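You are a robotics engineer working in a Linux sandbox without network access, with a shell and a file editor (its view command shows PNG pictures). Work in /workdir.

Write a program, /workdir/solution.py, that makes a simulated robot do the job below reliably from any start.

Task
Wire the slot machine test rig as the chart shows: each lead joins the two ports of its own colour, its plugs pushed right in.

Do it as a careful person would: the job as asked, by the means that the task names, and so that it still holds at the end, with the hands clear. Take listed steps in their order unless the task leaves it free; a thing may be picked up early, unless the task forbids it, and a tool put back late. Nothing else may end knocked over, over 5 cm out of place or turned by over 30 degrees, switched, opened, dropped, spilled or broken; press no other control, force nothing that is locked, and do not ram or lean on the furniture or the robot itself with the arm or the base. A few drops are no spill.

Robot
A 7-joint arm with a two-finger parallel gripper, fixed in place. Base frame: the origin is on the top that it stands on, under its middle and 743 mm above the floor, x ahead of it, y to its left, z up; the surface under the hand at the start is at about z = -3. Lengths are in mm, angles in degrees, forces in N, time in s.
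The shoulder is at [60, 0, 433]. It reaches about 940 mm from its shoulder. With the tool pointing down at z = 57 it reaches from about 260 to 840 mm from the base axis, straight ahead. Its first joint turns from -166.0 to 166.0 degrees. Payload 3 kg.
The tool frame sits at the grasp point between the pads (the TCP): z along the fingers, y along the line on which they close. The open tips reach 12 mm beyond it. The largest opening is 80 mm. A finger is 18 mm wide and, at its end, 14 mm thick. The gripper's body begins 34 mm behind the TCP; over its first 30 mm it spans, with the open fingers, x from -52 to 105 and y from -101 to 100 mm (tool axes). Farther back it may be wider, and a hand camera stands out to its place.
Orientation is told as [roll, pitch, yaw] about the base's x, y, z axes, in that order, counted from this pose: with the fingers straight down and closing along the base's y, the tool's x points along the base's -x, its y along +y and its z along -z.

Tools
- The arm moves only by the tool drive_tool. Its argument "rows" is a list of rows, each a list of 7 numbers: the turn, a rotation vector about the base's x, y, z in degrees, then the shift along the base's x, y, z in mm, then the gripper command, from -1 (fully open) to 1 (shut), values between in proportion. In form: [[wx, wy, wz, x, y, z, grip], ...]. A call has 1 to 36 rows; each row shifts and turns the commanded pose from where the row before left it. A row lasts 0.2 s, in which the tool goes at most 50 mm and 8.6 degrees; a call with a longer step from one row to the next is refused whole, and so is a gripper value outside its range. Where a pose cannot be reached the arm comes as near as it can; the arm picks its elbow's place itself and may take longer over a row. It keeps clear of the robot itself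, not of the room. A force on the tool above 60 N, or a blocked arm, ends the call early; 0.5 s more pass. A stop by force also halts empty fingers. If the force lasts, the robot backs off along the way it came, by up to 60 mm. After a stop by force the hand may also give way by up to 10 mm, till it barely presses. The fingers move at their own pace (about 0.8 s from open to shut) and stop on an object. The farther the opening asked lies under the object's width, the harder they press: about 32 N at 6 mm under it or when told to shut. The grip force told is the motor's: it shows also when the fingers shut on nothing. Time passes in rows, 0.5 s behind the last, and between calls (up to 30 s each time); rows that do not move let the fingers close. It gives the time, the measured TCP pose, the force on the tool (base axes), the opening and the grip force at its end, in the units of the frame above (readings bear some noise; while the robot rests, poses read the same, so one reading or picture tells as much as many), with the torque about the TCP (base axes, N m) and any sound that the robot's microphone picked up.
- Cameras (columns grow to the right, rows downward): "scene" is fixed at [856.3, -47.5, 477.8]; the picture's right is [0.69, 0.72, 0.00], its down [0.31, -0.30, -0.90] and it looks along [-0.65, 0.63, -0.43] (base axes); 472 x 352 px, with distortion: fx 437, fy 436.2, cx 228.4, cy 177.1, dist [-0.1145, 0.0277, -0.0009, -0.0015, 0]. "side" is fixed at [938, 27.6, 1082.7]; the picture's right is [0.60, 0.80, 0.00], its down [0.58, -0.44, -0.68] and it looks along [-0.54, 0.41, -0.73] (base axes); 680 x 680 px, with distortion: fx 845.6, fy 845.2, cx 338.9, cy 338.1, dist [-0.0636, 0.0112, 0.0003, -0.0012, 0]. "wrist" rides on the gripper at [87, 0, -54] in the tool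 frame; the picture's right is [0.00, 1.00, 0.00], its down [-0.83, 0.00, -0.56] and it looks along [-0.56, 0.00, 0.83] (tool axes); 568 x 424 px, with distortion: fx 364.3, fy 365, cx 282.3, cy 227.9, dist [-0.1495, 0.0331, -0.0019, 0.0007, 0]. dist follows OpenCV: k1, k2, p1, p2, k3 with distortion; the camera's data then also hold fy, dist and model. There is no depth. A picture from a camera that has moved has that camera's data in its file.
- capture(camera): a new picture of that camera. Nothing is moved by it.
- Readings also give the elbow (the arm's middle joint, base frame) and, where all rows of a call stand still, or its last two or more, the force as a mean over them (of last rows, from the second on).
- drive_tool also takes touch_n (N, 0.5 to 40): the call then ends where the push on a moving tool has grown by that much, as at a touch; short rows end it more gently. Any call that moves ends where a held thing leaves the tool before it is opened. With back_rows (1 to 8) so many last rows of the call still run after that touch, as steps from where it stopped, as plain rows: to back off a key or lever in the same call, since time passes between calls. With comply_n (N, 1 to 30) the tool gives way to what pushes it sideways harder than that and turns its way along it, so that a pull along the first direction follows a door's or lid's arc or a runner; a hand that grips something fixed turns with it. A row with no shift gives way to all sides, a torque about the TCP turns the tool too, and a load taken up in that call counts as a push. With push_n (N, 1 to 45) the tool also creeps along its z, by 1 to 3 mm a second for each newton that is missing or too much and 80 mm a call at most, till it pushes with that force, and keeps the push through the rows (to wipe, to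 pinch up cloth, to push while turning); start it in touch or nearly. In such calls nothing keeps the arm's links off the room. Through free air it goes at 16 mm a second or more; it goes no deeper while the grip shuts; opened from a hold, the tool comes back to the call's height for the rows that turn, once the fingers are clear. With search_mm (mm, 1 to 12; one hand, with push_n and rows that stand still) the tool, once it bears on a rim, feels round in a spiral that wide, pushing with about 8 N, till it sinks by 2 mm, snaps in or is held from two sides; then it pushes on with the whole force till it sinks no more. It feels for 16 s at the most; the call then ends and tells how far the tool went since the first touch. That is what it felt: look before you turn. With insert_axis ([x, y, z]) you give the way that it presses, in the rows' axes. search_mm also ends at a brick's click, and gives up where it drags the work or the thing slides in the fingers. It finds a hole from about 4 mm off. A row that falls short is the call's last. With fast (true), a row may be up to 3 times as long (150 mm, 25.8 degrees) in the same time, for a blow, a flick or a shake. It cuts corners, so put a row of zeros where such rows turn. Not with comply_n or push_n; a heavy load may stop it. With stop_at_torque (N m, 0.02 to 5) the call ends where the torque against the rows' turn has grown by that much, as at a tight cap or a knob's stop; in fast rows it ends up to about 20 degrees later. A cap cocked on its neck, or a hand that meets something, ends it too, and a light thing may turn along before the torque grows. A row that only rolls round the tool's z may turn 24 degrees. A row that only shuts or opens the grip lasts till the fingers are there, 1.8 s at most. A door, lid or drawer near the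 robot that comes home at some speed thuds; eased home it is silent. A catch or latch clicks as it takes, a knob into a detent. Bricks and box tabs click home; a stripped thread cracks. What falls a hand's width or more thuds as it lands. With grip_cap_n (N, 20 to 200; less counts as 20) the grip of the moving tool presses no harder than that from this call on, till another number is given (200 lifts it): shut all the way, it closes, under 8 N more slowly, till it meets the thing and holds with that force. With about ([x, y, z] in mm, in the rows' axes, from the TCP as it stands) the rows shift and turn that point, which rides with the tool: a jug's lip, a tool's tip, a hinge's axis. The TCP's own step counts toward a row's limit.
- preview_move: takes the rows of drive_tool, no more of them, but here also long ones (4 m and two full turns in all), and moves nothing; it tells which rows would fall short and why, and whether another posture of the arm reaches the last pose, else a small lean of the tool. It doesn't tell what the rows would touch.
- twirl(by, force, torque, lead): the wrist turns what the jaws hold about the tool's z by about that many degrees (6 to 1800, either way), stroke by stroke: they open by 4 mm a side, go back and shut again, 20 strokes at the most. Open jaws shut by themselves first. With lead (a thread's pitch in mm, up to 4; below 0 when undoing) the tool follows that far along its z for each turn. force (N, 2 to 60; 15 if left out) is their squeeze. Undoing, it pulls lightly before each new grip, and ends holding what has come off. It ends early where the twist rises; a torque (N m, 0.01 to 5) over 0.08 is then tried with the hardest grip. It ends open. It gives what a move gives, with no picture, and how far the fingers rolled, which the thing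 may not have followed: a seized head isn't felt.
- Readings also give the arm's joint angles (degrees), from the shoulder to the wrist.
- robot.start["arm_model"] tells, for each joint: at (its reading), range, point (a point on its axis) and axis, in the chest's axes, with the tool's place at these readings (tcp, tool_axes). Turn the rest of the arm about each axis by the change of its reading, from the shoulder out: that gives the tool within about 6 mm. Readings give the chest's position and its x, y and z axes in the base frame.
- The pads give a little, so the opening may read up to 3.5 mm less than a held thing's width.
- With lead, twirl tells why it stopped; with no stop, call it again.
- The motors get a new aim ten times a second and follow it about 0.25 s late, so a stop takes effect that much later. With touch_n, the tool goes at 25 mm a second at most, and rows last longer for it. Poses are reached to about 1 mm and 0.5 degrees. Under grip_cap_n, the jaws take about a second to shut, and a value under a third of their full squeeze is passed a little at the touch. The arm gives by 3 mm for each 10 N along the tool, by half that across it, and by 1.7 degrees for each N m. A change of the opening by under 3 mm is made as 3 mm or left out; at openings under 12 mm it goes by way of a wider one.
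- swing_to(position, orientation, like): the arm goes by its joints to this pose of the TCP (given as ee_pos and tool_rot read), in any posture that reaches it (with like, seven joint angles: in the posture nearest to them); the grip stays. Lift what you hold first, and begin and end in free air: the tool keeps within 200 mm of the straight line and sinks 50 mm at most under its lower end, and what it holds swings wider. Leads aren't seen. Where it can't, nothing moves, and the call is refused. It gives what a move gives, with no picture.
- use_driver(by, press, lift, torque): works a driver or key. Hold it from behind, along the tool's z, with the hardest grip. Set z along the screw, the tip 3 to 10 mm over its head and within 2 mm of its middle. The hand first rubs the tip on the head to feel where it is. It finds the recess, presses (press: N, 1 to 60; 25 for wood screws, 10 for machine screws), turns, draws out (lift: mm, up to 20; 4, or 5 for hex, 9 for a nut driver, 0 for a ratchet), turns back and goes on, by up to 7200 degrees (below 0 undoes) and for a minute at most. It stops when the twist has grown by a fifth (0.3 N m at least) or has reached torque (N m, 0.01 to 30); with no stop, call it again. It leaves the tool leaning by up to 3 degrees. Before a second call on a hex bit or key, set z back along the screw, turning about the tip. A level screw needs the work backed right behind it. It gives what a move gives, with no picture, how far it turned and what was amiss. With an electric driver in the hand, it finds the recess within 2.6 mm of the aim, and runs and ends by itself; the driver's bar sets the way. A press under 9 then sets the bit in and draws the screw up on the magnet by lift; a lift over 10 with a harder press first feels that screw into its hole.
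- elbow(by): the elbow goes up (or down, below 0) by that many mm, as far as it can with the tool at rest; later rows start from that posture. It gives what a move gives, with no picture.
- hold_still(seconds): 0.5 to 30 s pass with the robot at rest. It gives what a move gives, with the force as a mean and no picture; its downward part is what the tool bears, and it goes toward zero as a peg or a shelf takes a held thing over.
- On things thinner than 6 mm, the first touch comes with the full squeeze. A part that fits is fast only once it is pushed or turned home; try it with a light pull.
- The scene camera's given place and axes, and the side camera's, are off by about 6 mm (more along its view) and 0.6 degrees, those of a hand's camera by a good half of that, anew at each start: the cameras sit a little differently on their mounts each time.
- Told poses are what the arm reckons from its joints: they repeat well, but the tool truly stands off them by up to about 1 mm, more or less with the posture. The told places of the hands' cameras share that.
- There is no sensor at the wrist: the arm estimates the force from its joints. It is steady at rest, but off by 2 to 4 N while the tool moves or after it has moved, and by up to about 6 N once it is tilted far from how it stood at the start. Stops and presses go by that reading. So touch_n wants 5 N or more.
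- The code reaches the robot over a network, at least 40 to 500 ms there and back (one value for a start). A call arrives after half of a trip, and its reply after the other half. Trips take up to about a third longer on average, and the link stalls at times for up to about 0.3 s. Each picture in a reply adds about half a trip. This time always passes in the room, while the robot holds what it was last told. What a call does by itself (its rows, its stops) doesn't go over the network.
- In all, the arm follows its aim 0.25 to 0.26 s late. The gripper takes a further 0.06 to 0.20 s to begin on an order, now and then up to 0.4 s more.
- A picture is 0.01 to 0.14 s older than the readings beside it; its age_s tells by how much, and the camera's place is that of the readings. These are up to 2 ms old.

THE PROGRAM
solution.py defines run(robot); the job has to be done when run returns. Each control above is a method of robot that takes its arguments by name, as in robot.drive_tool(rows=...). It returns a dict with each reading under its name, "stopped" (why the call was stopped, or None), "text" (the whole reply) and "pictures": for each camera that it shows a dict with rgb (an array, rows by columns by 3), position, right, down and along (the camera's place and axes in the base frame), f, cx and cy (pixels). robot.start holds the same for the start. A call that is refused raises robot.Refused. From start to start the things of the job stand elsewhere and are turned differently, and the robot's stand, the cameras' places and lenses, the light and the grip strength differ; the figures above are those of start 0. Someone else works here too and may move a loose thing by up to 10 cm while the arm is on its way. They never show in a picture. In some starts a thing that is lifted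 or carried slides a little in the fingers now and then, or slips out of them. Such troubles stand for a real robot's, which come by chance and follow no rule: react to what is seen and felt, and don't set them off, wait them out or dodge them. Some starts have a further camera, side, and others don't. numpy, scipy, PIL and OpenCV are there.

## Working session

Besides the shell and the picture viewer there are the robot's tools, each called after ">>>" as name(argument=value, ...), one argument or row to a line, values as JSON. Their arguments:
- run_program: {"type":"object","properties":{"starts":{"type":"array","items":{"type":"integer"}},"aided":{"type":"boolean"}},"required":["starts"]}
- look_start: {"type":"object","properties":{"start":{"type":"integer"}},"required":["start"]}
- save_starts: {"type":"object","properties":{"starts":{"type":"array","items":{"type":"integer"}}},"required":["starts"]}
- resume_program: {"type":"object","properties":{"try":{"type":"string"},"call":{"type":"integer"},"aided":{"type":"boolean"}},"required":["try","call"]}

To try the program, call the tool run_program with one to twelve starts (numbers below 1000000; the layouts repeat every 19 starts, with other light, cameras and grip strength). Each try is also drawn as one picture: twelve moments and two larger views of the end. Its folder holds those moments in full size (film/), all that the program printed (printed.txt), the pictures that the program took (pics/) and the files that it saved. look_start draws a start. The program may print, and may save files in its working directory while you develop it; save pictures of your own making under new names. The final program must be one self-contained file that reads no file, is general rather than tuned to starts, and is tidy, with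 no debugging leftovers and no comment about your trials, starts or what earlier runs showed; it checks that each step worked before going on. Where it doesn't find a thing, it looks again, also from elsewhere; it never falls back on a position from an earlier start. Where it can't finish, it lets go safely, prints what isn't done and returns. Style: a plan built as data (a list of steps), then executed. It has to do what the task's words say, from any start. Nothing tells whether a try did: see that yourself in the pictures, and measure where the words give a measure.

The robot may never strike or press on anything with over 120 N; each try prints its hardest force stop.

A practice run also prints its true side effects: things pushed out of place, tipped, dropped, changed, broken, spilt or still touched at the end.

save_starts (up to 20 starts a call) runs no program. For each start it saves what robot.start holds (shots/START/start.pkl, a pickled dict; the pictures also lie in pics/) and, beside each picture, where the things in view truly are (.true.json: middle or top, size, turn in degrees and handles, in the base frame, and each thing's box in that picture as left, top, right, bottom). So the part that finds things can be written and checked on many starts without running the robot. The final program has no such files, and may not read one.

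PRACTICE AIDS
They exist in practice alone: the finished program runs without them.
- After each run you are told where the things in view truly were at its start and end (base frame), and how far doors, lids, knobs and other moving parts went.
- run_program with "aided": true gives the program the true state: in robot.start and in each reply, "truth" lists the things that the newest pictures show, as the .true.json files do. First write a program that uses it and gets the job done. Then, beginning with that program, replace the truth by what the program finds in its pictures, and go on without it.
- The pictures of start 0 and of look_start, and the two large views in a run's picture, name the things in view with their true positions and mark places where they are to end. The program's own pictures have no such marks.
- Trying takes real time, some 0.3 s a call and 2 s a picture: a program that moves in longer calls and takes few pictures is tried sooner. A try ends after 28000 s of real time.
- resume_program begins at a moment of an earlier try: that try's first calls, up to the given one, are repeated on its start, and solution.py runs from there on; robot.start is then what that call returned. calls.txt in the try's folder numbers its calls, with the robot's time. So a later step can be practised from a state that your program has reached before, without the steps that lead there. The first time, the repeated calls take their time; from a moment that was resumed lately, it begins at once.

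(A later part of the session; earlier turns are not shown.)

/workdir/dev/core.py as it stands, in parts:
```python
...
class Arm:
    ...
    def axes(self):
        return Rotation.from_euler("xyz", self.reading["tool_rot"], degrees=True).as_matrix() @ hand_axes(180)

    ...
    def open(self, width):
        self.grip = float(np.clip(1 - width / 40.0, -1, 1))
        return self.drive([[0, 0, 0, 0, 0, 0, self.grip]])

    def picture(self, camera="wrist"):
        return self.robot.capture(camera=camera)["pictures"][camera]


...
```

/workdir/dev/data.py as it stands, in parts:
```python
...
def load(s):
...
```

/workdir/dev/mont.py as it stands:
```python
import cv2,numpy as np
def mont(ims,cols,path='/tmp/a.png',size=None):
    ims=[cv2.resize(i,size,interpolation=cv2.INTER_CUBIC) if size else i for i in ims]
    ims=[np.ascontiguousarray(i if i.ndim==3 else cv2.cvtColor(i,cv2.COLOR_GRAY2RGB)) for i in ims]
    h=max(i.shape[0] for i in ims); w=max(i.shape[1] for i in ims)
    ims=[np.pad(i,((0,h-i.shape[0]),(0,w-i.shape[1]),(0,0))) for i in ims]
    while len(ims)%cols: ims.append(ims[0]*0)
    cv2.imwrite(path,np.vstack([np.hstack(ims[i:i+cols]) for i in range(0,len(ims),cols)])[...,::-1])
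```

```bash
cd /workdir && python3 - <<'E'
import pickle,glob
seen=set()
for f in sorted(glob.glob('runs/00[2-7]*/log.pkl')):
    L=pickle.load(open(f,'rb'))
    try:
      for nm,kw,r in L:
        if nm=='preview_move':
            k=r['text'][:12]+str('body' in r['text'])
            if k not in seen and len(seen)<9: seen.add(k); print(f,len(kw['rows']),{a:b for a,b in r.items() if a not in('truth',)},'\n')
        if nm=='drive_tool':
            k=tuple(sorted(set(r)-{'truth'})),(r['stopped'] or '')[18:30]
            if k not in seen: seen.add(k); print({a:b for a,b in r.items() if a not in('text','truth','clock','ee_pos','tool_rot','wrist_force','torque','gripper_width','gripper_force','joint angles','elbow','chest position','chest axes','pictures',"joints allow a turn about the tool's z of")})
    except ValueError: pass
E
grep -l preview dev/*.py; grep -h -m3 -i "short" runs/00[345]*/printed.txt | cut -c1-400 | head -8; python3 -c "
import pickle; s=pickle.load(open('shots/0/start.pkl','rb')); print(s['arm_model']['range'])"
```

```text
{'stopped': None}
{'stopped': None, 'out of reach, approached as far as the arm can': 'row 5 (row 5: the arm is stretched; short by 30.0 mm and 4.0 degrees)'}
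runs/004_start0/log.pkl 3 {'stopped': None, 'text': 'would fall short: row 1, 2, 3 (row 1: the arm is stretched; short by 22.0 mm and 1.0 degrees; no clear posture reaches the last pose from here)', 'would fall short': 'row 1, 2, 3 (row 1: the arm is stretched; short by 22.0 mm and 1.0 degrees; no clear posture reaches the last pose from here)', 'pictures': {}} 

runs/004_start0/log.pkl 1 {'stopped': None, 'text': 'every row is in reach', 'every row is in reach': '', 'pictures': {}} 

{'stopped': 'stopped in row 5: the arm was blocked (forearm on something outside); the commanded pose is now the measured one', 'the forearm leant on something, up to 79 N': '', 'hardest press of base, trunk or arm so far': '50 N', 'stops so far': 1, 'stopped in row 5': 'the arm was blocked (forearm on something outside); the commanded pose is now the measured one'}
{'stopped': 'stopped in row 2: the arm was blocked (forearm on something outside); the commanded pose is now the measured one', 'the forearm leant on something, up to 58 N': '', 'hardest press of base, trunk or arm so far': '50 N', 'stops so far': 2, 'stopped in row 2': 'the arm was blocked (forearm on something outside); the commanded pose is now the measured one'}
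{'stopped': None, 'hardest press of base, trunk or arm so far': '50 N', 'stops so far': 2}
{'stopped': None, 'out of reach, approached as far as the arm can': "row 7 (row 7: the arm would meet the robot's body; short by 23.0 mm and 0.0 degrees)", 'hardest press of base, trunk or arm so far': '50 N', 'stops so far': 2}
runs/004_start6/log.pkl 7 {'stopped': None, 'text': "would fall short: row 1, 2, 3, 4, 5, 6, 7 (row 1: the arm would meet the robot's body; short by 36.0 mm and 3.0 degrees; no clear posture reaches the last pose from here; it does with the tool turned by [-30.0, -4.0, 0.0] degrees about the base axes)", 'would fall short': "row 1, 2, 3, 4, 5, 6, 7 (row 1: the arm would meet the robot's body; short by 36.0 mm and 3.0 degrees; no clear posture reaches the last pose from here; it does with the tool turned by [-30.0, -4.0, 0.0] degrees about the base axes)", 'pictures': {}} 

{'stopped': None, 'mean force': [-0.57, -0.8, -0.6]}
{'stopped': "stopped in row 11: the force on the tool changed by as much as was asked; the commanded pose now lies on the row's line, as far along as the tool got", 'stopped in row 11': "the force on the tool changed by as much as was asked; the commanded pose now lies on the row's line, as far along as the tool got"}
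{'stopped': "stopped in row 10: the force on the tool changed by as much as was asked; the commanded pose now lies on the row's line, as far along as the tool got", 'stopped in row 10': "the force on the tool changed by as much as was asked; the commanded pose now lies on the row's line, as far along as the tool got"}
{'stopped': "stopped in row 7: the force on the tool changed by as much as was asked; the commanded pose now lies on the row's line, as far along as the tool got", 'stopped in row 7': "the force on the tool changed by as much as was asked; the commanded pose now lies on the row's line, as far along as the tool got"}
{'stopped': 'stopped in row 2: it sank and bears again, or is held from two sides; the commanded pose is now the measured one', 'mean force': [-2.66, -12.59, -1.34], 'the tool went since the first touch': [1.3, 5.6, 1.1], 'stopped in row 2': 'it sank and bears again, or is held from two sides; the commanded pose is now the measured one'}
{'stopped': "stopped in row 9: the force on the tool changed by as much as was asked; the commanded pose now lies on the row's line, as far along as the tool got", 'stopped in row 9': "the force on the tool changed by as much as was asked; the commanded pose now lies on the row's line, as far along as the tool got"}
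{'stopped': "stopped in row 5: the force on the tool changed by as much as was asked; the commanded pose now lies on the row's line, as far along as the tool got", 'stopped in row 5': "the force on the tool changed by as much as was asked; the commanded pose now lies on the row's line, as far along as the tool got"}
{'stopped': 'stopped in row 2: it sank and bears again, or is held from two sides; the commanded pose is now the measured one', 'mean force': [-1.92, -12.76, -0.13], 'the tool went since the first touch': [2.2, 9.8, 1.7], 'heard': 'snap', 'stopped in row 2': 'it sank and bears again, or is held from two sides; the commanded pose is now the measured one'}
{'stopped': None, 'heard': 'pop'}
{'stopped': "stopped in row 8: the force on the tool changed by as much as was asked; the commanded pose now lies on the row's line, as far along as the tool got", 'stopped in row 8': "the force on the tool changed by as much as was asked; the commanded pose now lies on the row's line, as far along as the tool got"}
{'stopped': 'stopped in row 2: the force on the tool passed its limit at 151 N (the readings are from after the stop); the commanded pose is now the measured one', 'stops so far': '1, the hardest at 151 N', 'stopped in row 2': 'the force on the tool passed its limit at 151 N (the readings are from after the stop); the commanded pose is now the measured one'}
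{'stopped': 'stopped in row 7: the force on the tool passed its limit at 60 N (the readings are from after the stop); the commanded pose is now the measured one', 'stops so far': '2, the hardest at 151 N', 'stopped in row 7': 'the force on the tool passed its limit at 60 N (the readings are from after the stop); the commanded pose is now the measured one'}
{'stopped': 'stopped in row 1: the force on the tool passed its limit at 60 N (the readings are from after the stop); the commanded pose is now the measured one', 'stops so far': '3, the hardest at 151 N', 'stopped in row 1': 'the force on the tool passed its limit at 60 N (the readings are from after the stop); the commanded pose is now the measured one'}
{'stopped': 'stopped in row 3: the force on the tool passed its limit at 60 N (the readings are from after the stop); the commanded pose is now the measured one', 'stops so far': '4, the hardest at 151 N', 'stopped in row 3': 'the force on the tool passed its limit at 60 N (the readings are from after the stop); the commanded pose is now the measured one'}
{'stopped': None, 'stops so far': '4, the hardest at 151 N'}
{'stopped': None, 'mean force': [-1.5, -2.25, 1.33], 'stops so far': '4, the hardest at 151 N'}
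dev/e2.py
dev/e3.py
 blue unit 0.86 0.86 [ 26.4 -10.1  52.2] [85.7, 84.1, 5.1, 27.1, -9.2, 67.9, -103.2] would fall short: row 1, 2, 3 (row 1: the arm is stretched; short by 22.0 mm and 1.0 degrees; no clear posture reaches the last pose from here)
 red unit 0.0 0.0 [ 0.2 -0.3 -0.1] [-42.6, 34.8, -23.8, 171.4, -30.2, -26.9, -137.1] would fall short: row 1 (row 1: joint 4, 6 at its end (1 is at the shoulder); short by 7.0 mm and 0.0 degrees; another posture of the arm reaches the 
 blue unit 0.72 0.72 [102.2 103.9 161.7] [161.9, -47.0, -95.3, 161.8, -101.7, 34.5, -121.9] would fall short: row 1, 2, 3, 4, 5, 6, 7 (row 1: the arm would meet the robot's body; short by 36.0 mm and 3.0 degrees; no clear posture reaches the 
 green unit 0.91 0.91 [ 0.3 -0.2 -0.2] [80.4, 32.6, 3.8, 165.9, 6.7, -18.9, -199.4] would fall short: row 1 (row 1: the arm would meet the robot's body; short by 17.0 mm and 0.0 degrees; no clear posture reaches the last pose from her
 red unit 0.96 0.96 [-11.2   5.1  21.6] [-22.0, 98.8, 79.6, 87.9, -98.6, 79.5, -209.0] would fall short: row 1, 2 (row 1: joint 2, 7 at its end (1 is at the shoulder); short by 11.0 mm and 1.0 degrees; another posture of the arm reaches 
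{'stopped': None, 'text': "would fall short: row 2 (row 2: the arm would meet the robot's body; short by 19.0 mm and 0.0 degrees; no clear posture reaches the last pose from here; it does with the tool turned by [12.0, 8.0, 0.0] degrees about the base axes)", 'would fall short': "row 2 (row 2: the arm would meet the robot's body; short by 19.0 mm and 0.0 degrees; no clear posture reaches the last 
[[-164.0, 164.0], [-99.0, 99.0], [-164.0, 164.0], [6.0, 174.0], [-164.0, 164.0], [-33.0, 179.0], [-209.0, 119.0]]
```

```bash
cd /workdir && mkdir -p src && cat > src/a_geometry.py <<'E'
"""Wires the slot machine test rig: every lead into the two ports of its own colour.

Lengths are in mm, angles in degrees, forces in N. The rig's own frame has its origin on the table under
the middle of the hub's face: u runs along the faces to the right, n into them, h up.
"""
import itertools
from collections import namedtuple

import cv2
import numpy as np
from scipy.optimize import least_squares
from scipy.spatial.transform import Rotation

# The rig: colours, the ports' nominal places along u, and the sizes of its parts.
COLOURS = {"yellow": (235, 195, 40), "red": (205, 45, 45), "blue": (45, 105, 200), "green": (50, 155, 65)}
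PORTS = {
    ("yellow", "hub"): -72, ("red", "hub"): -24, ("blue", "hub"): 24, ("green", "hub"): 72,
    ("red", "unit"): -345, ("yellow", "unit"): -205, ("green", "unit"): 205, ("blue", "unit"): 345,
}
DEVICES = {"red": (96, 100, 48), "yellow": (86, 100, 56), "hub": (198, 100, 52), "green": (90, 104, 60), "blue": (110, 60, 50)}
HOLES = {"yellow": (13.0, 9.0), "red": (6.0, 6.0), "blue": (13.5, 5.5), "green": (13.0, 9.0)}
FIELD = (32.0, 24.0)
TAB = (28.0, 10.0)
TAB_SETBACK = 9.0
PORT_HEIGHT = 30.0
HUB_HEIGHT = 52.0

# A plug: length, width and height of its body and of its nose.
BODY = np.array([34.0, 19.0, 14.0])
NOSES = {"yellow": (12.0, 12.0, 8.0), "red": (9.0, 5.0, 5.0), "blue": (8.0, 12.5, 4.5), "green": (12.0, 12.0, 8.0)}

UP = np.array([0.0, 0.0, 1.0])
SIGNS = np.array(list(itertools.product((-1, 1), repeat=3)))


class Setback(Exception):
    """A step went otherwise than planned."""


# ---------------------------------------------------------------- geometry

def flat(angle):
    return np.array([np.cos(np.radians(angle)), np.sin(np.radians(angle)), 0.0])


def bearing(vector):
    return float(np.degrees(np.arctan2(vector[1], vector[0])))


def wrap(angle):
    return (angle + 180.0) % 360.0 - 180.0


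def turn(axis, angle):
    return Rotation.from_rotvec(np.multiply.outer(angle, axis), degrees=True).as_matrix()


def hand_axes(heading, lean=0.0, roll=0.0):
    """Tool axes with the camera toward a heading, the hand leant back from it and rolled about it."""
    return turn(UP, heading) @ turn(flat(0), roll) @ turn(flat(90), -lean) @ np.diag([1.0, -1.0, -1.0])


class Pose:
    """A place and three axes (as columns). A plug's x runs to its nose."""

    def __init__(self, pos, axes):
        self.pos, self.axes = np.array(pos, float), np.array(axes, float)

    heading = property(lambda self: bearing(self.axes[:, 0]))
    inverse = property(lambda self: Pose(-self.pos @ self.axes, self.axes.T))

    def __matmul__(self, other):
        return Pose(self.apply(other.pos), self.axes @ other.axes)

    def __add__(self, shift):
        return Pose(self.pos + shift, self.axes)

    def apply(self, points):
        return np.asarray(points, float) @ self.axes.T + self.pos

    def nudged(self, change):
        return self @ Pose(change[:3], Rotation.from_rotvec(change[3:], degrees=True).as_matrix())


class Box:
    """A box between two corners that are given in a pose's axes."""

    def __init__(self, pose, low, high):
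        self.pose, self.middle, self.half = pose, np.add(low, high) / 2, np.abs(np.subtract(high, low)) / 2

    corners = property(lambda self: self.pose.apply(self.middle + SIGNS * self.half))

    def distance(self, points):
        return (np.abs(self.pose.inverse.apply(points) - self.middle) - self.half).max(-1)


def plane(origin, first, second, half_first, half_second, step):
    a = np.arange(-round(half_first / step), round(half_first / step) + 1) * step
    b = np.arange(-round(half_second / step), round(half_second / step) + 1) * step
    return origin + a[None, :, None] * first + b[:, None, None] * second


def skin(low, high, step):
    """Points all over the surface of a box."""
    lines = [np.linspace(a, b, int(abs(b - a) / step) + 2) for a, b in zip(low, high)]
    points = np.stack(np.meshgrid(*lines), -1).reshape(-1, 3)
    return points[((points == low) | (points == high)).any(1)]
E
cat > src/b_vision.py <<'E'


# ---------------------------------------------------------------- pictures

def opponent(rgb):
    """Brightness, red against green and warm against blue, on a log scale."""
    v = np.log(np.asarray(rgb, np.float32) + 12)
    return np.stack([v.mean(-1), v[..., 0] - v[..., 1], (v[..., 0] + v[..., 1]) / 2 - v[..., 2]], -1)


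class View:
    """A picture with its camera, corrected for how the camera really sits on its mount."""

    def __init__(self, picture, mount=np.zeros(6)):
        self.rgb = picture["rgb"]
        u, _, vt = np.linalg.svd(np.array([picture["right"], picture["down"], picture["along"]], float))
        self.eye = np.array(picture["position"], float) + mount[:3] @ (u @ vt)
        self.axes = Rotation.from_rotvec(mount[3:], degrees=True).as_matrix() @ u @ vt
        self.focal = np.array([picture["f"], picture.get("fy", picture["f"])])
        self.centre = np.array([picture["cx"], picture["cy"]])
        self.dist = np.array(picture.get("dist", np.zeros(5)), float)
        self.tints = None

    def pixels(self, points):
        q = (np.asarray(points, float) - self.eye) @ self.axes.T
        depth = np.maximum(q[..., 2], 1e-3)
        x, y = np.clip(q[..., 0] / depth, -1.3, 1.3), np.clip(q[..., 1] / depth, -1.3, 1.3)
        k1, k2, p1, p2, k3 = self.dist
        r = x * x + y * y
        gain = 1 + r * (k1 + r * (k2 + r * k3))
        bent = np.stack([x * gain + 2 * p1 * x * y + p2 * (r + 2 * x * x),
                         y * gain + p1 * (r + 2 * y * y) + 2 * p2 * x * y], -1)
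        return bent * self.focal + self.centre

    def sample(self, image, points):
        px = self.pixels(points).astype(np.float32)
        height, width = image.shape[:2]
        inside = (px[..., 0] >= 0) & (px[..., 0] <= width - 1) & (px[..., 1] >= 0) & (px[..., 1] <= height - 1)
        return cv2.remap(image, px[..., 0], px[..., 1], cv2.INTER_LINEAR, borderMode=cv2.BORDER_REPLICATE), inside

    def tint(self, colour):
        """How far each pixel leans to a lead's colour."""
        if self.tints is None:
            light, red, warm = np.moveaxis(opponent(cv2.GaussianBlur(np.float32(self.rgb), (0, 0), 0.9)), -1, 0)
            self.tints = {
                "yellow": warm + 0.25 * (light - 4.5) - 2 * np.maximum(np.abs(red - 0.12) - 0.15, 0),
                "red": red,
                "blue": np.minimum(-warm, 0.5 * red - warm + 0.1),
                "green": np.minimum(-red, warm - 0.5 * red + 0.1),
            }
        return self.tints[colour]


# ---------------------------------------------------------------- finding the rig

def rounded_box(grid, size, radius):
    q = np.abs(grid[..., :2]) - np.array(size) / 2 + radius
    distance = np.linalg.norm(np.maximum(q, 0), axis=-1) + np.minimum(q.max(-1), 0) - radius
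    return np.clip(0.5 - distance / 0.8, 0, 1).astype(np.float32)


def peak(scores):
    """The best score and its place from the middle, to a part of a cell."""
    row, col = np.unravel_index(scores.argmax(), scores.shape)
    if row in (0, scores.shape[0] - 1) or col in (0, scores.shape[1] - 1):
        return 0.0, np.zeros(2)
    offset = []
    for index, line in ((col, scores[row]), (row, scores[:, col])):
        a, b, c = line[index - 1:index + 2]
        offset.append(index + 0.5 * (a - c) / min(a - 2 * b + c, -1e-9) - (len(line) - 1) / 2)
    return float(scores.max()), np.array(offset)


def find_hub(view, centre, reach, step=4.0):
    """Places that look like the hub's top, as (score, middle of its face, heading), the best first."""
    top = np.full((96, 196, 3), 225, np.uint8)
    top[58:88, 13:184] = 140
    top[33:42, 14:94] = 130
    for k, rgb in enumerate(COLOURS.values()):
        top[4:14, 12 + 48 * k:40 + 48 * k] = rgb
    weights = np.float32([1, 1.5, 1.5])
    pattern = cv2.GaussianBlur(opponent(top), (0, 0), 1.5) * weights
    pattern = cv2.resize(pattern, None, fx=1 / step, fy=1 / step, interpolation=cv2.INTER_AREA)
    image = opponent(cv2.GaussianBlur(view.rgb, (0, 0), 0.8)) * weights
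    origin = np.array([centre[0], centre[1], HUB_HEIGHT])
    level, seen = view.sample(image, plane(origin, flat(0), flat(90), reach, reach, step))
    level = level + np.random.default_rng(0).normal(0, 0.04, level.shape).astype(np.float32)
    seen = cv2.erode(seen.astype(np.uint8), np.ones((15, 15), np.uint8))
    size, middle = level.shape[0], (level.shape[0] - 1) / 2
    rows, cols = pattern.shape[:2]
    found = []
    for angle in range(0, 360, 4):
        spin = cv2.getRotationMatrix2D((middle, middle), angle, 1)
        turned = cv2.warpAffine(level, spin, (size, size), borderMode=cv2.BORDER_REFLECT)
        scores = cv2.matchTemplate(turned, pattern, cv2.TM_CCOEFF_NORMED)
        scores *= cv2.warpAffine(seen, spin, (size, size))[rows // 2:, cols // 2:][:scores.shape[0], :scores.shape[1]]
        _, score, _, (col, row) = cv2.minMaxLoc(scores)
        front = origin + step * ((col + (cols - 1) / 2 - middle) * flat(angle) + (row - 0.5 - middle) * flat(angle + 90))
        found.append((score, front * [1, 1, 0], angle + 90.0))
    best = []
    for hit in sorted(found, key=lambda hit: -hit[0]):
        if all(np.linalg.norm(hit[1] - other[1]) > 120 for other in best):
            best.append(hit)
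    return best


def find_mark(view, centre, right, up, colour, size, hole, reach, step=0.4):
    """The score and the pixel of a coloured tab, or of a port's field with its hole."""
    half = np.array(size) / 2 + 3
    grid = plane(np.zeros(3), flat(0), flat(90), *half, step)
    pattern = rounded_box(grid, size, 2.5 if hole else 0.5)
    if hole:
        pattern = pattern - rounded_box(grid, hole, 3.0 if hole[0] == hole[1] else 0.3)
    hue = opponent(COLOURS[colour])[1:]
    image = opponent(view.rgb)[..., 1:] @ (hue / np.linalg.norm(hue))
    patch, seen = view.sample(image, plane(centre, right, up, *(half + reach), step))
    scores = cv2.matchTemplate(patch, pattern, cv2.TM_CCOEFF_NORMED)
    scores[cv2.matchTemplate(np.float32(~seen), np.ones_like(pattern), cv2.TM_CCORR) > 0.5] = 0
    score, offset = peak(scores)
    return score, view.pixels(centre + step * (offset[0] * right + offset[1] * up))


class Rig:
    """The row of devices and the wrist camera's seat, fitted together to all sightings of the coloured marks."""

    def __init__(self, front, heading):
        self.guess = np.r_[np.zeros(6), front, heading, np.zeros(8)]
        self.spread = np.r_[[4.0] * 3, [0.4] * 3, 30, 30, 12, 5, [25.0, 10.0] * 4]
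        self.state = self.guess.copy()
        self.sightings = []

    mount = property(lambda self: self.state[:6])
    heading = property(lambda self: self.state[9])
    frame = property(lambda self: Pose(self.state[6:9], turn(UP, self.heading - 90)))
    table = property(lambda self: self.state[8])
    along = property(lambda self: flat(self.heading - 90))
    inward = property(lambda self: flat(self.heading))

    def point(self, u, n, h):
        return self.state[6:9] + u * self.along + n * self.inward + h * UP

    def local(self, points):
        return self.frame.inverse.apply(points)

    def mark(self, colour, kind):
        if kind == "tab":
            return self.point(PORTS[colour, "hub"], TAB_SETBACK, HUB_HEIGHT)
        shift = self.state[10:].reshape(4, 2)[list(COLOURS).index(colour)] * (kind == "unit")
        return self.point(PORTS[colour, kind] + shift[0], shift[1], PORT_HEIGHT)

    def seat(self, port):
        """The pose of a plug that is right in."""
        return Pose(self.mark(*port) - BODY[0] / 2 * self.inward, turn(UP, self.heading))

    def boxes(self):
        """The devices and the chart behind them."""
        boxes = [Box(self.frame, (-300, 110, -50), (300, 400, 280))]
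        for name, (width, depth, height) in DEVICES.items():
            u, n, _ = np.zeros(3) if name == "hub" else self.local(self.mark(name, "unit"))
            boxes.append(Box(self.frame, (u - width / 2 - 3, n, -50), (u + width / 2 + 3, n + depth, height + 2)))
        return boxes

    def sight(self, picture, colour, kind, reach):
        shape = (self.inward, colour, TAB, None) if kind == "tab" else (UP, colour, FIELD, HOLES[colour])
        score, pixel = find_mark(View(picture, self.mount), self.mark(colour, kind), self.along, *shape, np.array(reach))
        if score > 0.58:
            self.sightings.append((picture, colour, kind, pixel))
        return score > 0.58

    def misfit(self, state):
        self.state = state
        pictures = {id(sighting[0]): sighting[0] for sighting in self.sightings}
        views = {key: View(picture, self.mount) for key, picture in pictures.items()}
        errors = [views[id(picture)].pixels(self.mark(colour, kind)) - pixel for picture, colour, kind, pixel in self.sightings]
        return np.concatenate(errors + [0.5 * (state - self.guess) / self.spread])

    def solve(self):
        self.state = least_squares(self.misfit, self.state, loss="soft_l1", x_scale=self.spread).x


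# ---------------------------------------------------------------- finding plugs

Plug = namedtuple("Plug", "colour pose")

# How far a plug may be off its guessed pose: along and about its own x, y and z.
LYING = (8, 8, 0.5, 1, 1, 25)
HELD = (4, 0.5, 4, 4, 3, 1.5)
PLUGGED = (6, 1, 0.3, 1, 0.5, 2)


def plug_parts(colour):
    """Corner points of a plug's three convex parts: rounded body, strain relief and nose."""
    octant = np.array([v for v in np.ndindex(3, 3, 3) if max(v) == 2], float)
    body = SIGNS[:, None] * (BODY / 2 - 2 + 2 * octant / np.linalg.norm(octant, axis=1, keepdims=True))
    ring = np.array([[0, *flat(angle)[:2]] for angle in range(0, 360, 30)])
    relief = np.r_[4.5 * ring - [16, 0, 0], 2.75 * ring - [29, 0, 0]]
    nose = SIGNS * np.array(NOSES[colour]) / 2 + [(BODY[0] + NOSES[colour][0]) / 2, 0, 0]
    return body.reshape(-1, 3), relief, nose


def plug_boxes(plug):
    return [Box(plug.pose, part.min(0) - 30 * UP, part.max(0)) for part in plug_parts(plug.colour)]


def contour(view, pose, colour):
    """Points of a plug that lie on its coloured outline in a view, and the outward directions in the picture."""
    parts = plug_parts(colour)
    pixels = [view.pixels(pose.apply(part)).astype(np.float32) for part in parts]
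    hulls = [cv2.convexHull(px, returnPoints=False)[:, 0] for px in pixels]
    facing = pose.inverse.apply(view.eye)[0] > BODY[0] / 2
    points, normals = [], []
    for k, count, covers in ((0, 60, (1, 2) if facing else (1,)), (1, 20, (0,))):
        loop = np.r_[hulls[k], hulls[k][0]]
        sides = np.diff(pixels[k][loop], axis=0)
        run = np.r_[0, np.cumsum(np.linalg.norm(sides, axis=1) + 1e-6)]
        stops = np.linspace(0, run[-1], count, endpoint=False)
        spots = np.stack([np.interp(stops, run, column) for column in parts[k][loop].T], 1)
        keep = spots[:, 0] > -28
        for other in covers:
            shape = pixels[other][hulls[other]]
            keep &= [cv2.pointPolygonTest(shape, px.tolist(), True) < -1.5 for px in view.pixels(pose.apply(spots))]
        points.append(spots[keep])
        normals.append(sides[np.searchsorted(run, stops[keep], "right") - 1, ::-1] * [1, -1])
    if facing:
        _, width, height = NOSES[colour]
        root = np.array([[BODY[0] / 2, y, height / 2] for y in range(-4, 5, 2) if abs(y) < width / 2 - 1])
        across = view.pixels(pose.apply(root + [0, 1, 0])) - view.pixels(pose.apply(root))
        points.append(root)
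        normals.append(across[:, ::-1] * [-1, 1])
    normals = np.concatenate(normals)
    return np.concatenate(points), normals / (np.linalg.norm(normals, axis=1, keepdims=True) + 1e-9)


def edges(image, pixels, normals, reach):
    """Where an image falls off most along each direction, and by how much (nan outside the picture)."""
    offsets = np.arange(-reach - 2, reach + 2.01, 0.5)
    spots = (pixels[:, None] + offsets[:, None] * normals[:, None]).astype(np.float32)
    profile = cv2.remap(image, spots[..., 0], spots[..., 1], cv2.INTER_LINEAR, borderValue=np.nan)
    fall = np.nan_to_num(profile[:, :-4] - profile[:, 4:])
    index = 1 + (fall * np.exp(-0.5 * (offsets[2:-2] / (reach + 1)) ** 2))[:, 1:-1].argmax(1)
    before, best, after = (fall[np.arange(len(fall)), index + k] for k in (-1, 0, 1))
    shift = np.clip(0.5 * (before - after) / np.minimum(before - 2 * best + after, -1e-6), -1, 1)
    return offsets[2:-2][index] + 0.5 * shift, np.where(np.isnan(profile).any(1), np.nan, best)


def fit_plug(view, colour, guess, spread, front=np.inf):
    """Lays a plug's outline (behind x = front) on a picture. Gives the share of it that was found, and the pose."""
    change, spread = np.zeros(6), np.array(spread, float)
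    scale = view.focal[0] / np.linalg.norm(guess.pos - view.eye)
    for reach in np.array([6, 5, 3, 2, 1.5]) * scale:
        pose = guess.nudged(change)
        points, normals = contour(view, pose, colour)
        points, normals = points[points[:, 0] < front], normals[points[:, 0] < front]
        if len(points) < 15:
            return 0.0, guess
        pixels = view.pixels(pose.apply(points))
        offset, fall = edges(view.tint(colour), pixels, normals, max(2.0, reach))
        seen = ~np.isnan(fall)
        if seen.sum() < 15:
            return 0.0, guess
        weight = np.clip(np.nan_to_num(fall) / max(0.6 * np.nanmedian(fall), 0.07), 0, 1) ** 2
        moved = [view.pixels(guess.nudged(change + step).apply(points)) for step in 0.1 * np.eye(6)]
        slopes = ((np.array(moved) - pixels) * normals).sum(2).T / 0.1
        trust = weight
        for _ in range(5):
            step = np.linalg.solve(slopes.T * trust @ slopes + np.diag(spread ** -2), slopes.T * trust @ offset - change / spread ** 2)
            miss = (offset - slopes @ step) / (0.5 + 0.15 * reach)
            trust = weight / (1 + miss ** 2)
        change += step
    found = weight * (np.abs(miss) < 2)
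    x, y = points[:, 0], points[:, 1]
    zones = [x < -18, (x > -18) & (x < -14), (np.abs(x) < 14) & (y > 0), (np.abs(x) < 14) & (y < 0), x > 14]
    shares = [found[zone & seen].mean() for zone in zones if (zone & seen).any()]
    return float(np.mean(shares) + min(shares)) / 2, guess.nudged(change)


class Overview:
    """One picture laid flat on the table: the plugs that lie there and the spots that each lead covers."""

    STEP = 1.5

    def __init__(self, view, rig, hidden):
        self.view = view
        height = view.eye[2] - rig.table
        centre = view.eye - view.axes[2] * height / min(view.axes[2, 2], -0.5)
        reach = min(height, 300)
        self.grid = plane(np.r_[centre[:2], rig.table + 6], flat(0), flat(90), reach, reach, self.STEP)
        inward = rig.local(self.grid)[..., 1]
        seen = np.uint8(view.sample(view.rgb, self.grid)[1] & (inward < 40))
        for box in hidden:
            rays = np.maximum(box.corners, [-np.inf, -np.inf, rig.table]) - view.eye
            shadow = view.eye + rays * (6 - height) / np.minimum(rays[:, 2:], -10)
            cv2.fillConvexPoly(seen, cv2.convexHull(np.int32((shadow - self.grid[0, 0])[:, :2] / self.STEP)), 0)
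        self.seen = seen > 0
        self.covered, self.plugs = {}, {}
        disc, wide = (cv2.getStructuringElement(cv2.MORPH_ELLIPSE, (size, size)) for size in (7, 27))
        for colour, floor in (("yellow", 0.3), ("red", 0.36), ("blue", 0.15), ("green", 0.15)):
            image = view.sample(view.tint(colour), self.grid)[0]
            ground = np.maximum(cv2.morphologyEx(image, cv2.MORPH_OPEN, wide), floor - 0.25)
            rise = np.where(self.seen & (image > floor), image - ground, 0).astype(np.float32)
            self.covered[colour] = rise > 0.25
            self.plugs[colour] = self.fit_blobs(colour, cv2.morphologyEx(rise, cv2.MORPH_OPEN, disc))

    def fit_blobs(self, colour, solid):
        bumps = cv2.GaussianBlur(np.minimum(solid, 0.5), (0, 0), 6 / self.STEP)
        found = []
        for _ in range(5):
            row, col = np.unravel_index(bumps.argmax(), bumps.shape)
            if bumps[row, col] < 0.08:
                break
            cv2.circle(bumps, (int(col), int(row)), int(20 / self.STEP), 0, -1)
            blob = self.grid[(np.linalg.norm(self.grid - self.grid[row, col], axis=-1) < 24) & (solid > solid[row, col] / 2)]
            if len(blob) < 20:
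                continue
            heading = bearing(np.linalg.eigh(np.cov(blob.T))[1][:, -1])
            fits = []
            for extras in ((0, 180), (45, 90, 135, 225, 270, 315)):
                if all(score < 0.7 for score, _ in fits):
                    fits += [fit_plug(self.view, colour, Pose(blob.mean(0) + UP, turn(UP, heading + extra)), LYING) for extra in extras]
            found.append(max(fits, key=lambda fit: fit[0]))
        plugs = []
        for score, pose in sorted(found, key=lambda fit: -fit[0]):
            if score > 0.48 and all(np.linalg.norm(pose.pos - other.pose.pos) > 15 for other in plugs):
                plugs.append(Plug(colour, Pose(pose.pos, turn(UP, pose.heading))))
        return plugs

    def lookup(self, mask, points):
        cells = np.round((np.asarray(points) - self.grid[0, 0])[..., :2] / self.STEP).astype(int)
        inside = ((cells >= 0) & (cells < len(mask))).all(-1)
        cells = np.clip(cells, 0, len(mask) - 1)
        return mask[cells[..., 1], cells[..., 0]] & inside

    def others(self, colour):
        """The spots covered by the leads of the other colours."""
        return np.any([mask for other, mask in self.covered.items() if other != colour], 0)
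E
cat > dev/data.py <<'E'
import pickle,sys,numpy as np,glob
sys.path.insert(0,'/workdir/dev')
for _f in sorted(glob.glob('/workdir/src/[a-e]_*.py')): exec(compile(open(_f).read(),_f,'exec'))
from mont import mont
np.set_printoptions(precision=2,suppress=True,linewidth=170)
def tplug(t):
    c=t['name'].split()[0]; h=t['yaw']+90
    return c,np.array(t['centre'])+flat(h)*((13-NOSES[c][0])/2-1.1),h,t
def load(s):
    log=pickle.load(open(f'/workdir/runs/008_start{s}/log.pkl','rb'))
    rig=Rig(np.zeros(3),0); rig.state=pickle.load(open(f'/workdir/runs/008_start{s}/state.pkl','rb'))
    caps=[]; last=None; T={}
    for nm,k,r in log:
        if 'ee_pos' in r: last=r
        for t in r.get('truth',[]):
            if 'plug' in t['name']: T[tuple(t['centre'])]=t
        if nm=='capture': caps.append((r['pictures']['wrist'],last))
    return rig,caps,[tplug(t) for t in sorted(T.values(),key=lambda t:np.hypot(t['centre'][0]-60,t['centre'][1]))]
S=[1,2,3,4,6,7,8,14,17,18]
E
cat > /tmp/v.py <<'E'
import sys; sys.path.insert(0,'/workdir/dev')
from data import *
import time
ims=[]; t0=time.time()
for s in S:
    rig,caps,plugs=load(s); got=[0]*8; extra=[]
    for k,(p,r) in enumerate(caps[10:13]):
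        o=Overview(View(p,rig.mount),rig,rig.boxes()[1:])
        if k==2 and s in(1,3,4,6,14,18):
            im=np.zeros((*o.seen.shape,3))+o.seen[...,None]*50.
            for c in COLOURS: im+=o.covered[c][...,None]*COLOURS[c]
            ims.append(np.uint8(np.clip(im,0,255))[::-1])
        for c in COLOURS:
            for f in o.plugs[c]:
                m=[j for j,(c2,P,h,t) in enumerate(plugs) if c2==c and np.linalg.norm((P-f.pose.pos)[:2])<4 and abs(wrap(h-f.pose.heading))<5]
                if m: got[m[0]]+=1
                else: extra.append((k,c,rig.local(f.pose.pos).round()))
    print(s,got,extra)
print(time.time()-t0); mont(ims,3)
E
python3 /tmp/v.py
```

```text
1 [1, 1, 2, 2, 1, 2, 1, 1] [(1, 'green', array([ 231., -114.,    7.]))]
2 [1, 2, 2, 1, 2, 2, 2, 1] []
3 [1, 2, 2, 2, 1, 2, 2, 1] []
4 [2, 1, 2, 2, 1, 1, 2, 1] []
6 [2, 1, 2, 2, 2, 2, 2, 1] []
7 [2, 1, 2, 2, 2, 2, 2, 1] []
8 [1, 2, 2, 2, 2, 2, 2, 1] []
14 [1, 2, 2, 2, 2, 2, 2, 1] []
17 [1, 2, 2, 2, 2, 2, 2, 1] []
18 [1, 0, 2, 1, 2, 2, 2, 1] []
14.936455726623535
```

View /tmp/a.png

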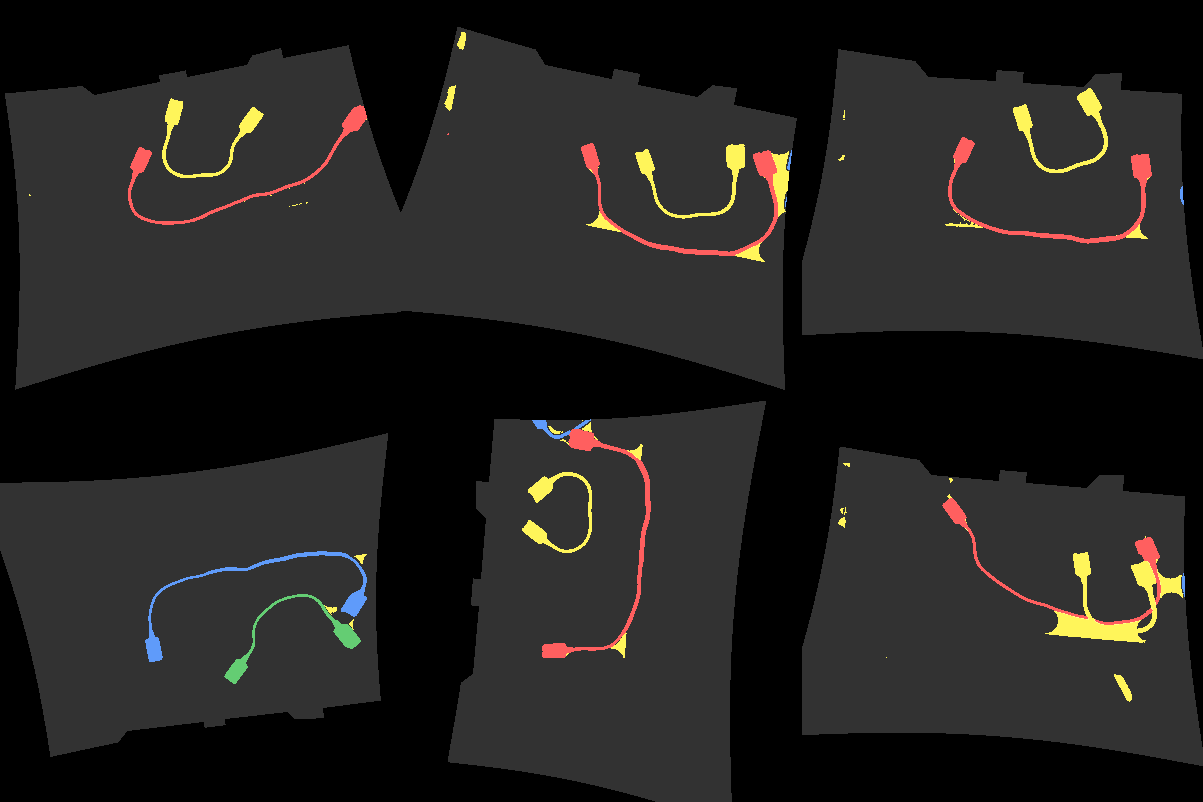

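```bash
cd /workdir && python3 - <<'E'
s=open('src/b_vision.py').read()
s=s.replace('''        disc, wide = (cv2.getStructuringElement(cv2.MORPH_ELLIPSE, (size, size)) for size in (7, 27))
        for colour, floor in (("yellow", 0.3), ("red", 0.36), ("blue", 0.15), ("green", 0.15)):
            image = view.sample(view.tint(colour), self.grid)[0]
            ground = np.maximum(cv2.morphologyEx(image, cv2.MORPH_OPEN, wide), floor - 0.25)
            rise = np.where(self.seen & (image > floor), image - ground, 0).astype(np.float32)
''','''        disc = cv2.getStructuringElement(cv2.MORPH_ELLIPSE, (7, 7))
        top = self.seen & (inward > -200)
        for colour, least in (("yellow", 0.1), ("red", 0.12), ("blue", -0.1), ("green", -0.1)):
            image = view.sample(view.tint(colour), self.grid)[0]
            ground = cv2.medianBlur(np.uint8(np.clip(100 * (image + 1), 0, 255)), 45) / 100 - 1
            ground = np.maximum(ground, max(least, np.median(image[top]) if top.any() else least))
            rise = np.float32(np.maximum(image - ground, 0) * self.seen)
''')
open('src/b_vision.py','w').write(s)
E
python3 /tmp/v.py
```

```text
1 [1, 1, 2, 2, 1, 2, 1, 1] [(1, 'green', array([ 231., -114.,    7.]))]
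2 [1, 2, 2, 1, 2, 2, 2, 1] []
3 [1, 2, 2, 2, 1, 2, 2, 1] [(1, 'red', array([-89., -81.,   7.]))]
4 [2, 1, 2, 2, 1, 1, 2, 1] []
6 [2, 1, 2, 2, 2, 2, 2, 1] []
7 [2, 1, 2, 2, 2, 2, 2, 1] []
8 [1, 2, 2, 2, 2, 2, 2, 1] []
14 [1, 2, 2, 2, 2, 2, 2, 1] []
17 [1, 2, 2, 2, 2, 2, 2, 1] []
18 [1, 2, 2, 2, 2, 2, 2, 1] []
11.436659097671509
```

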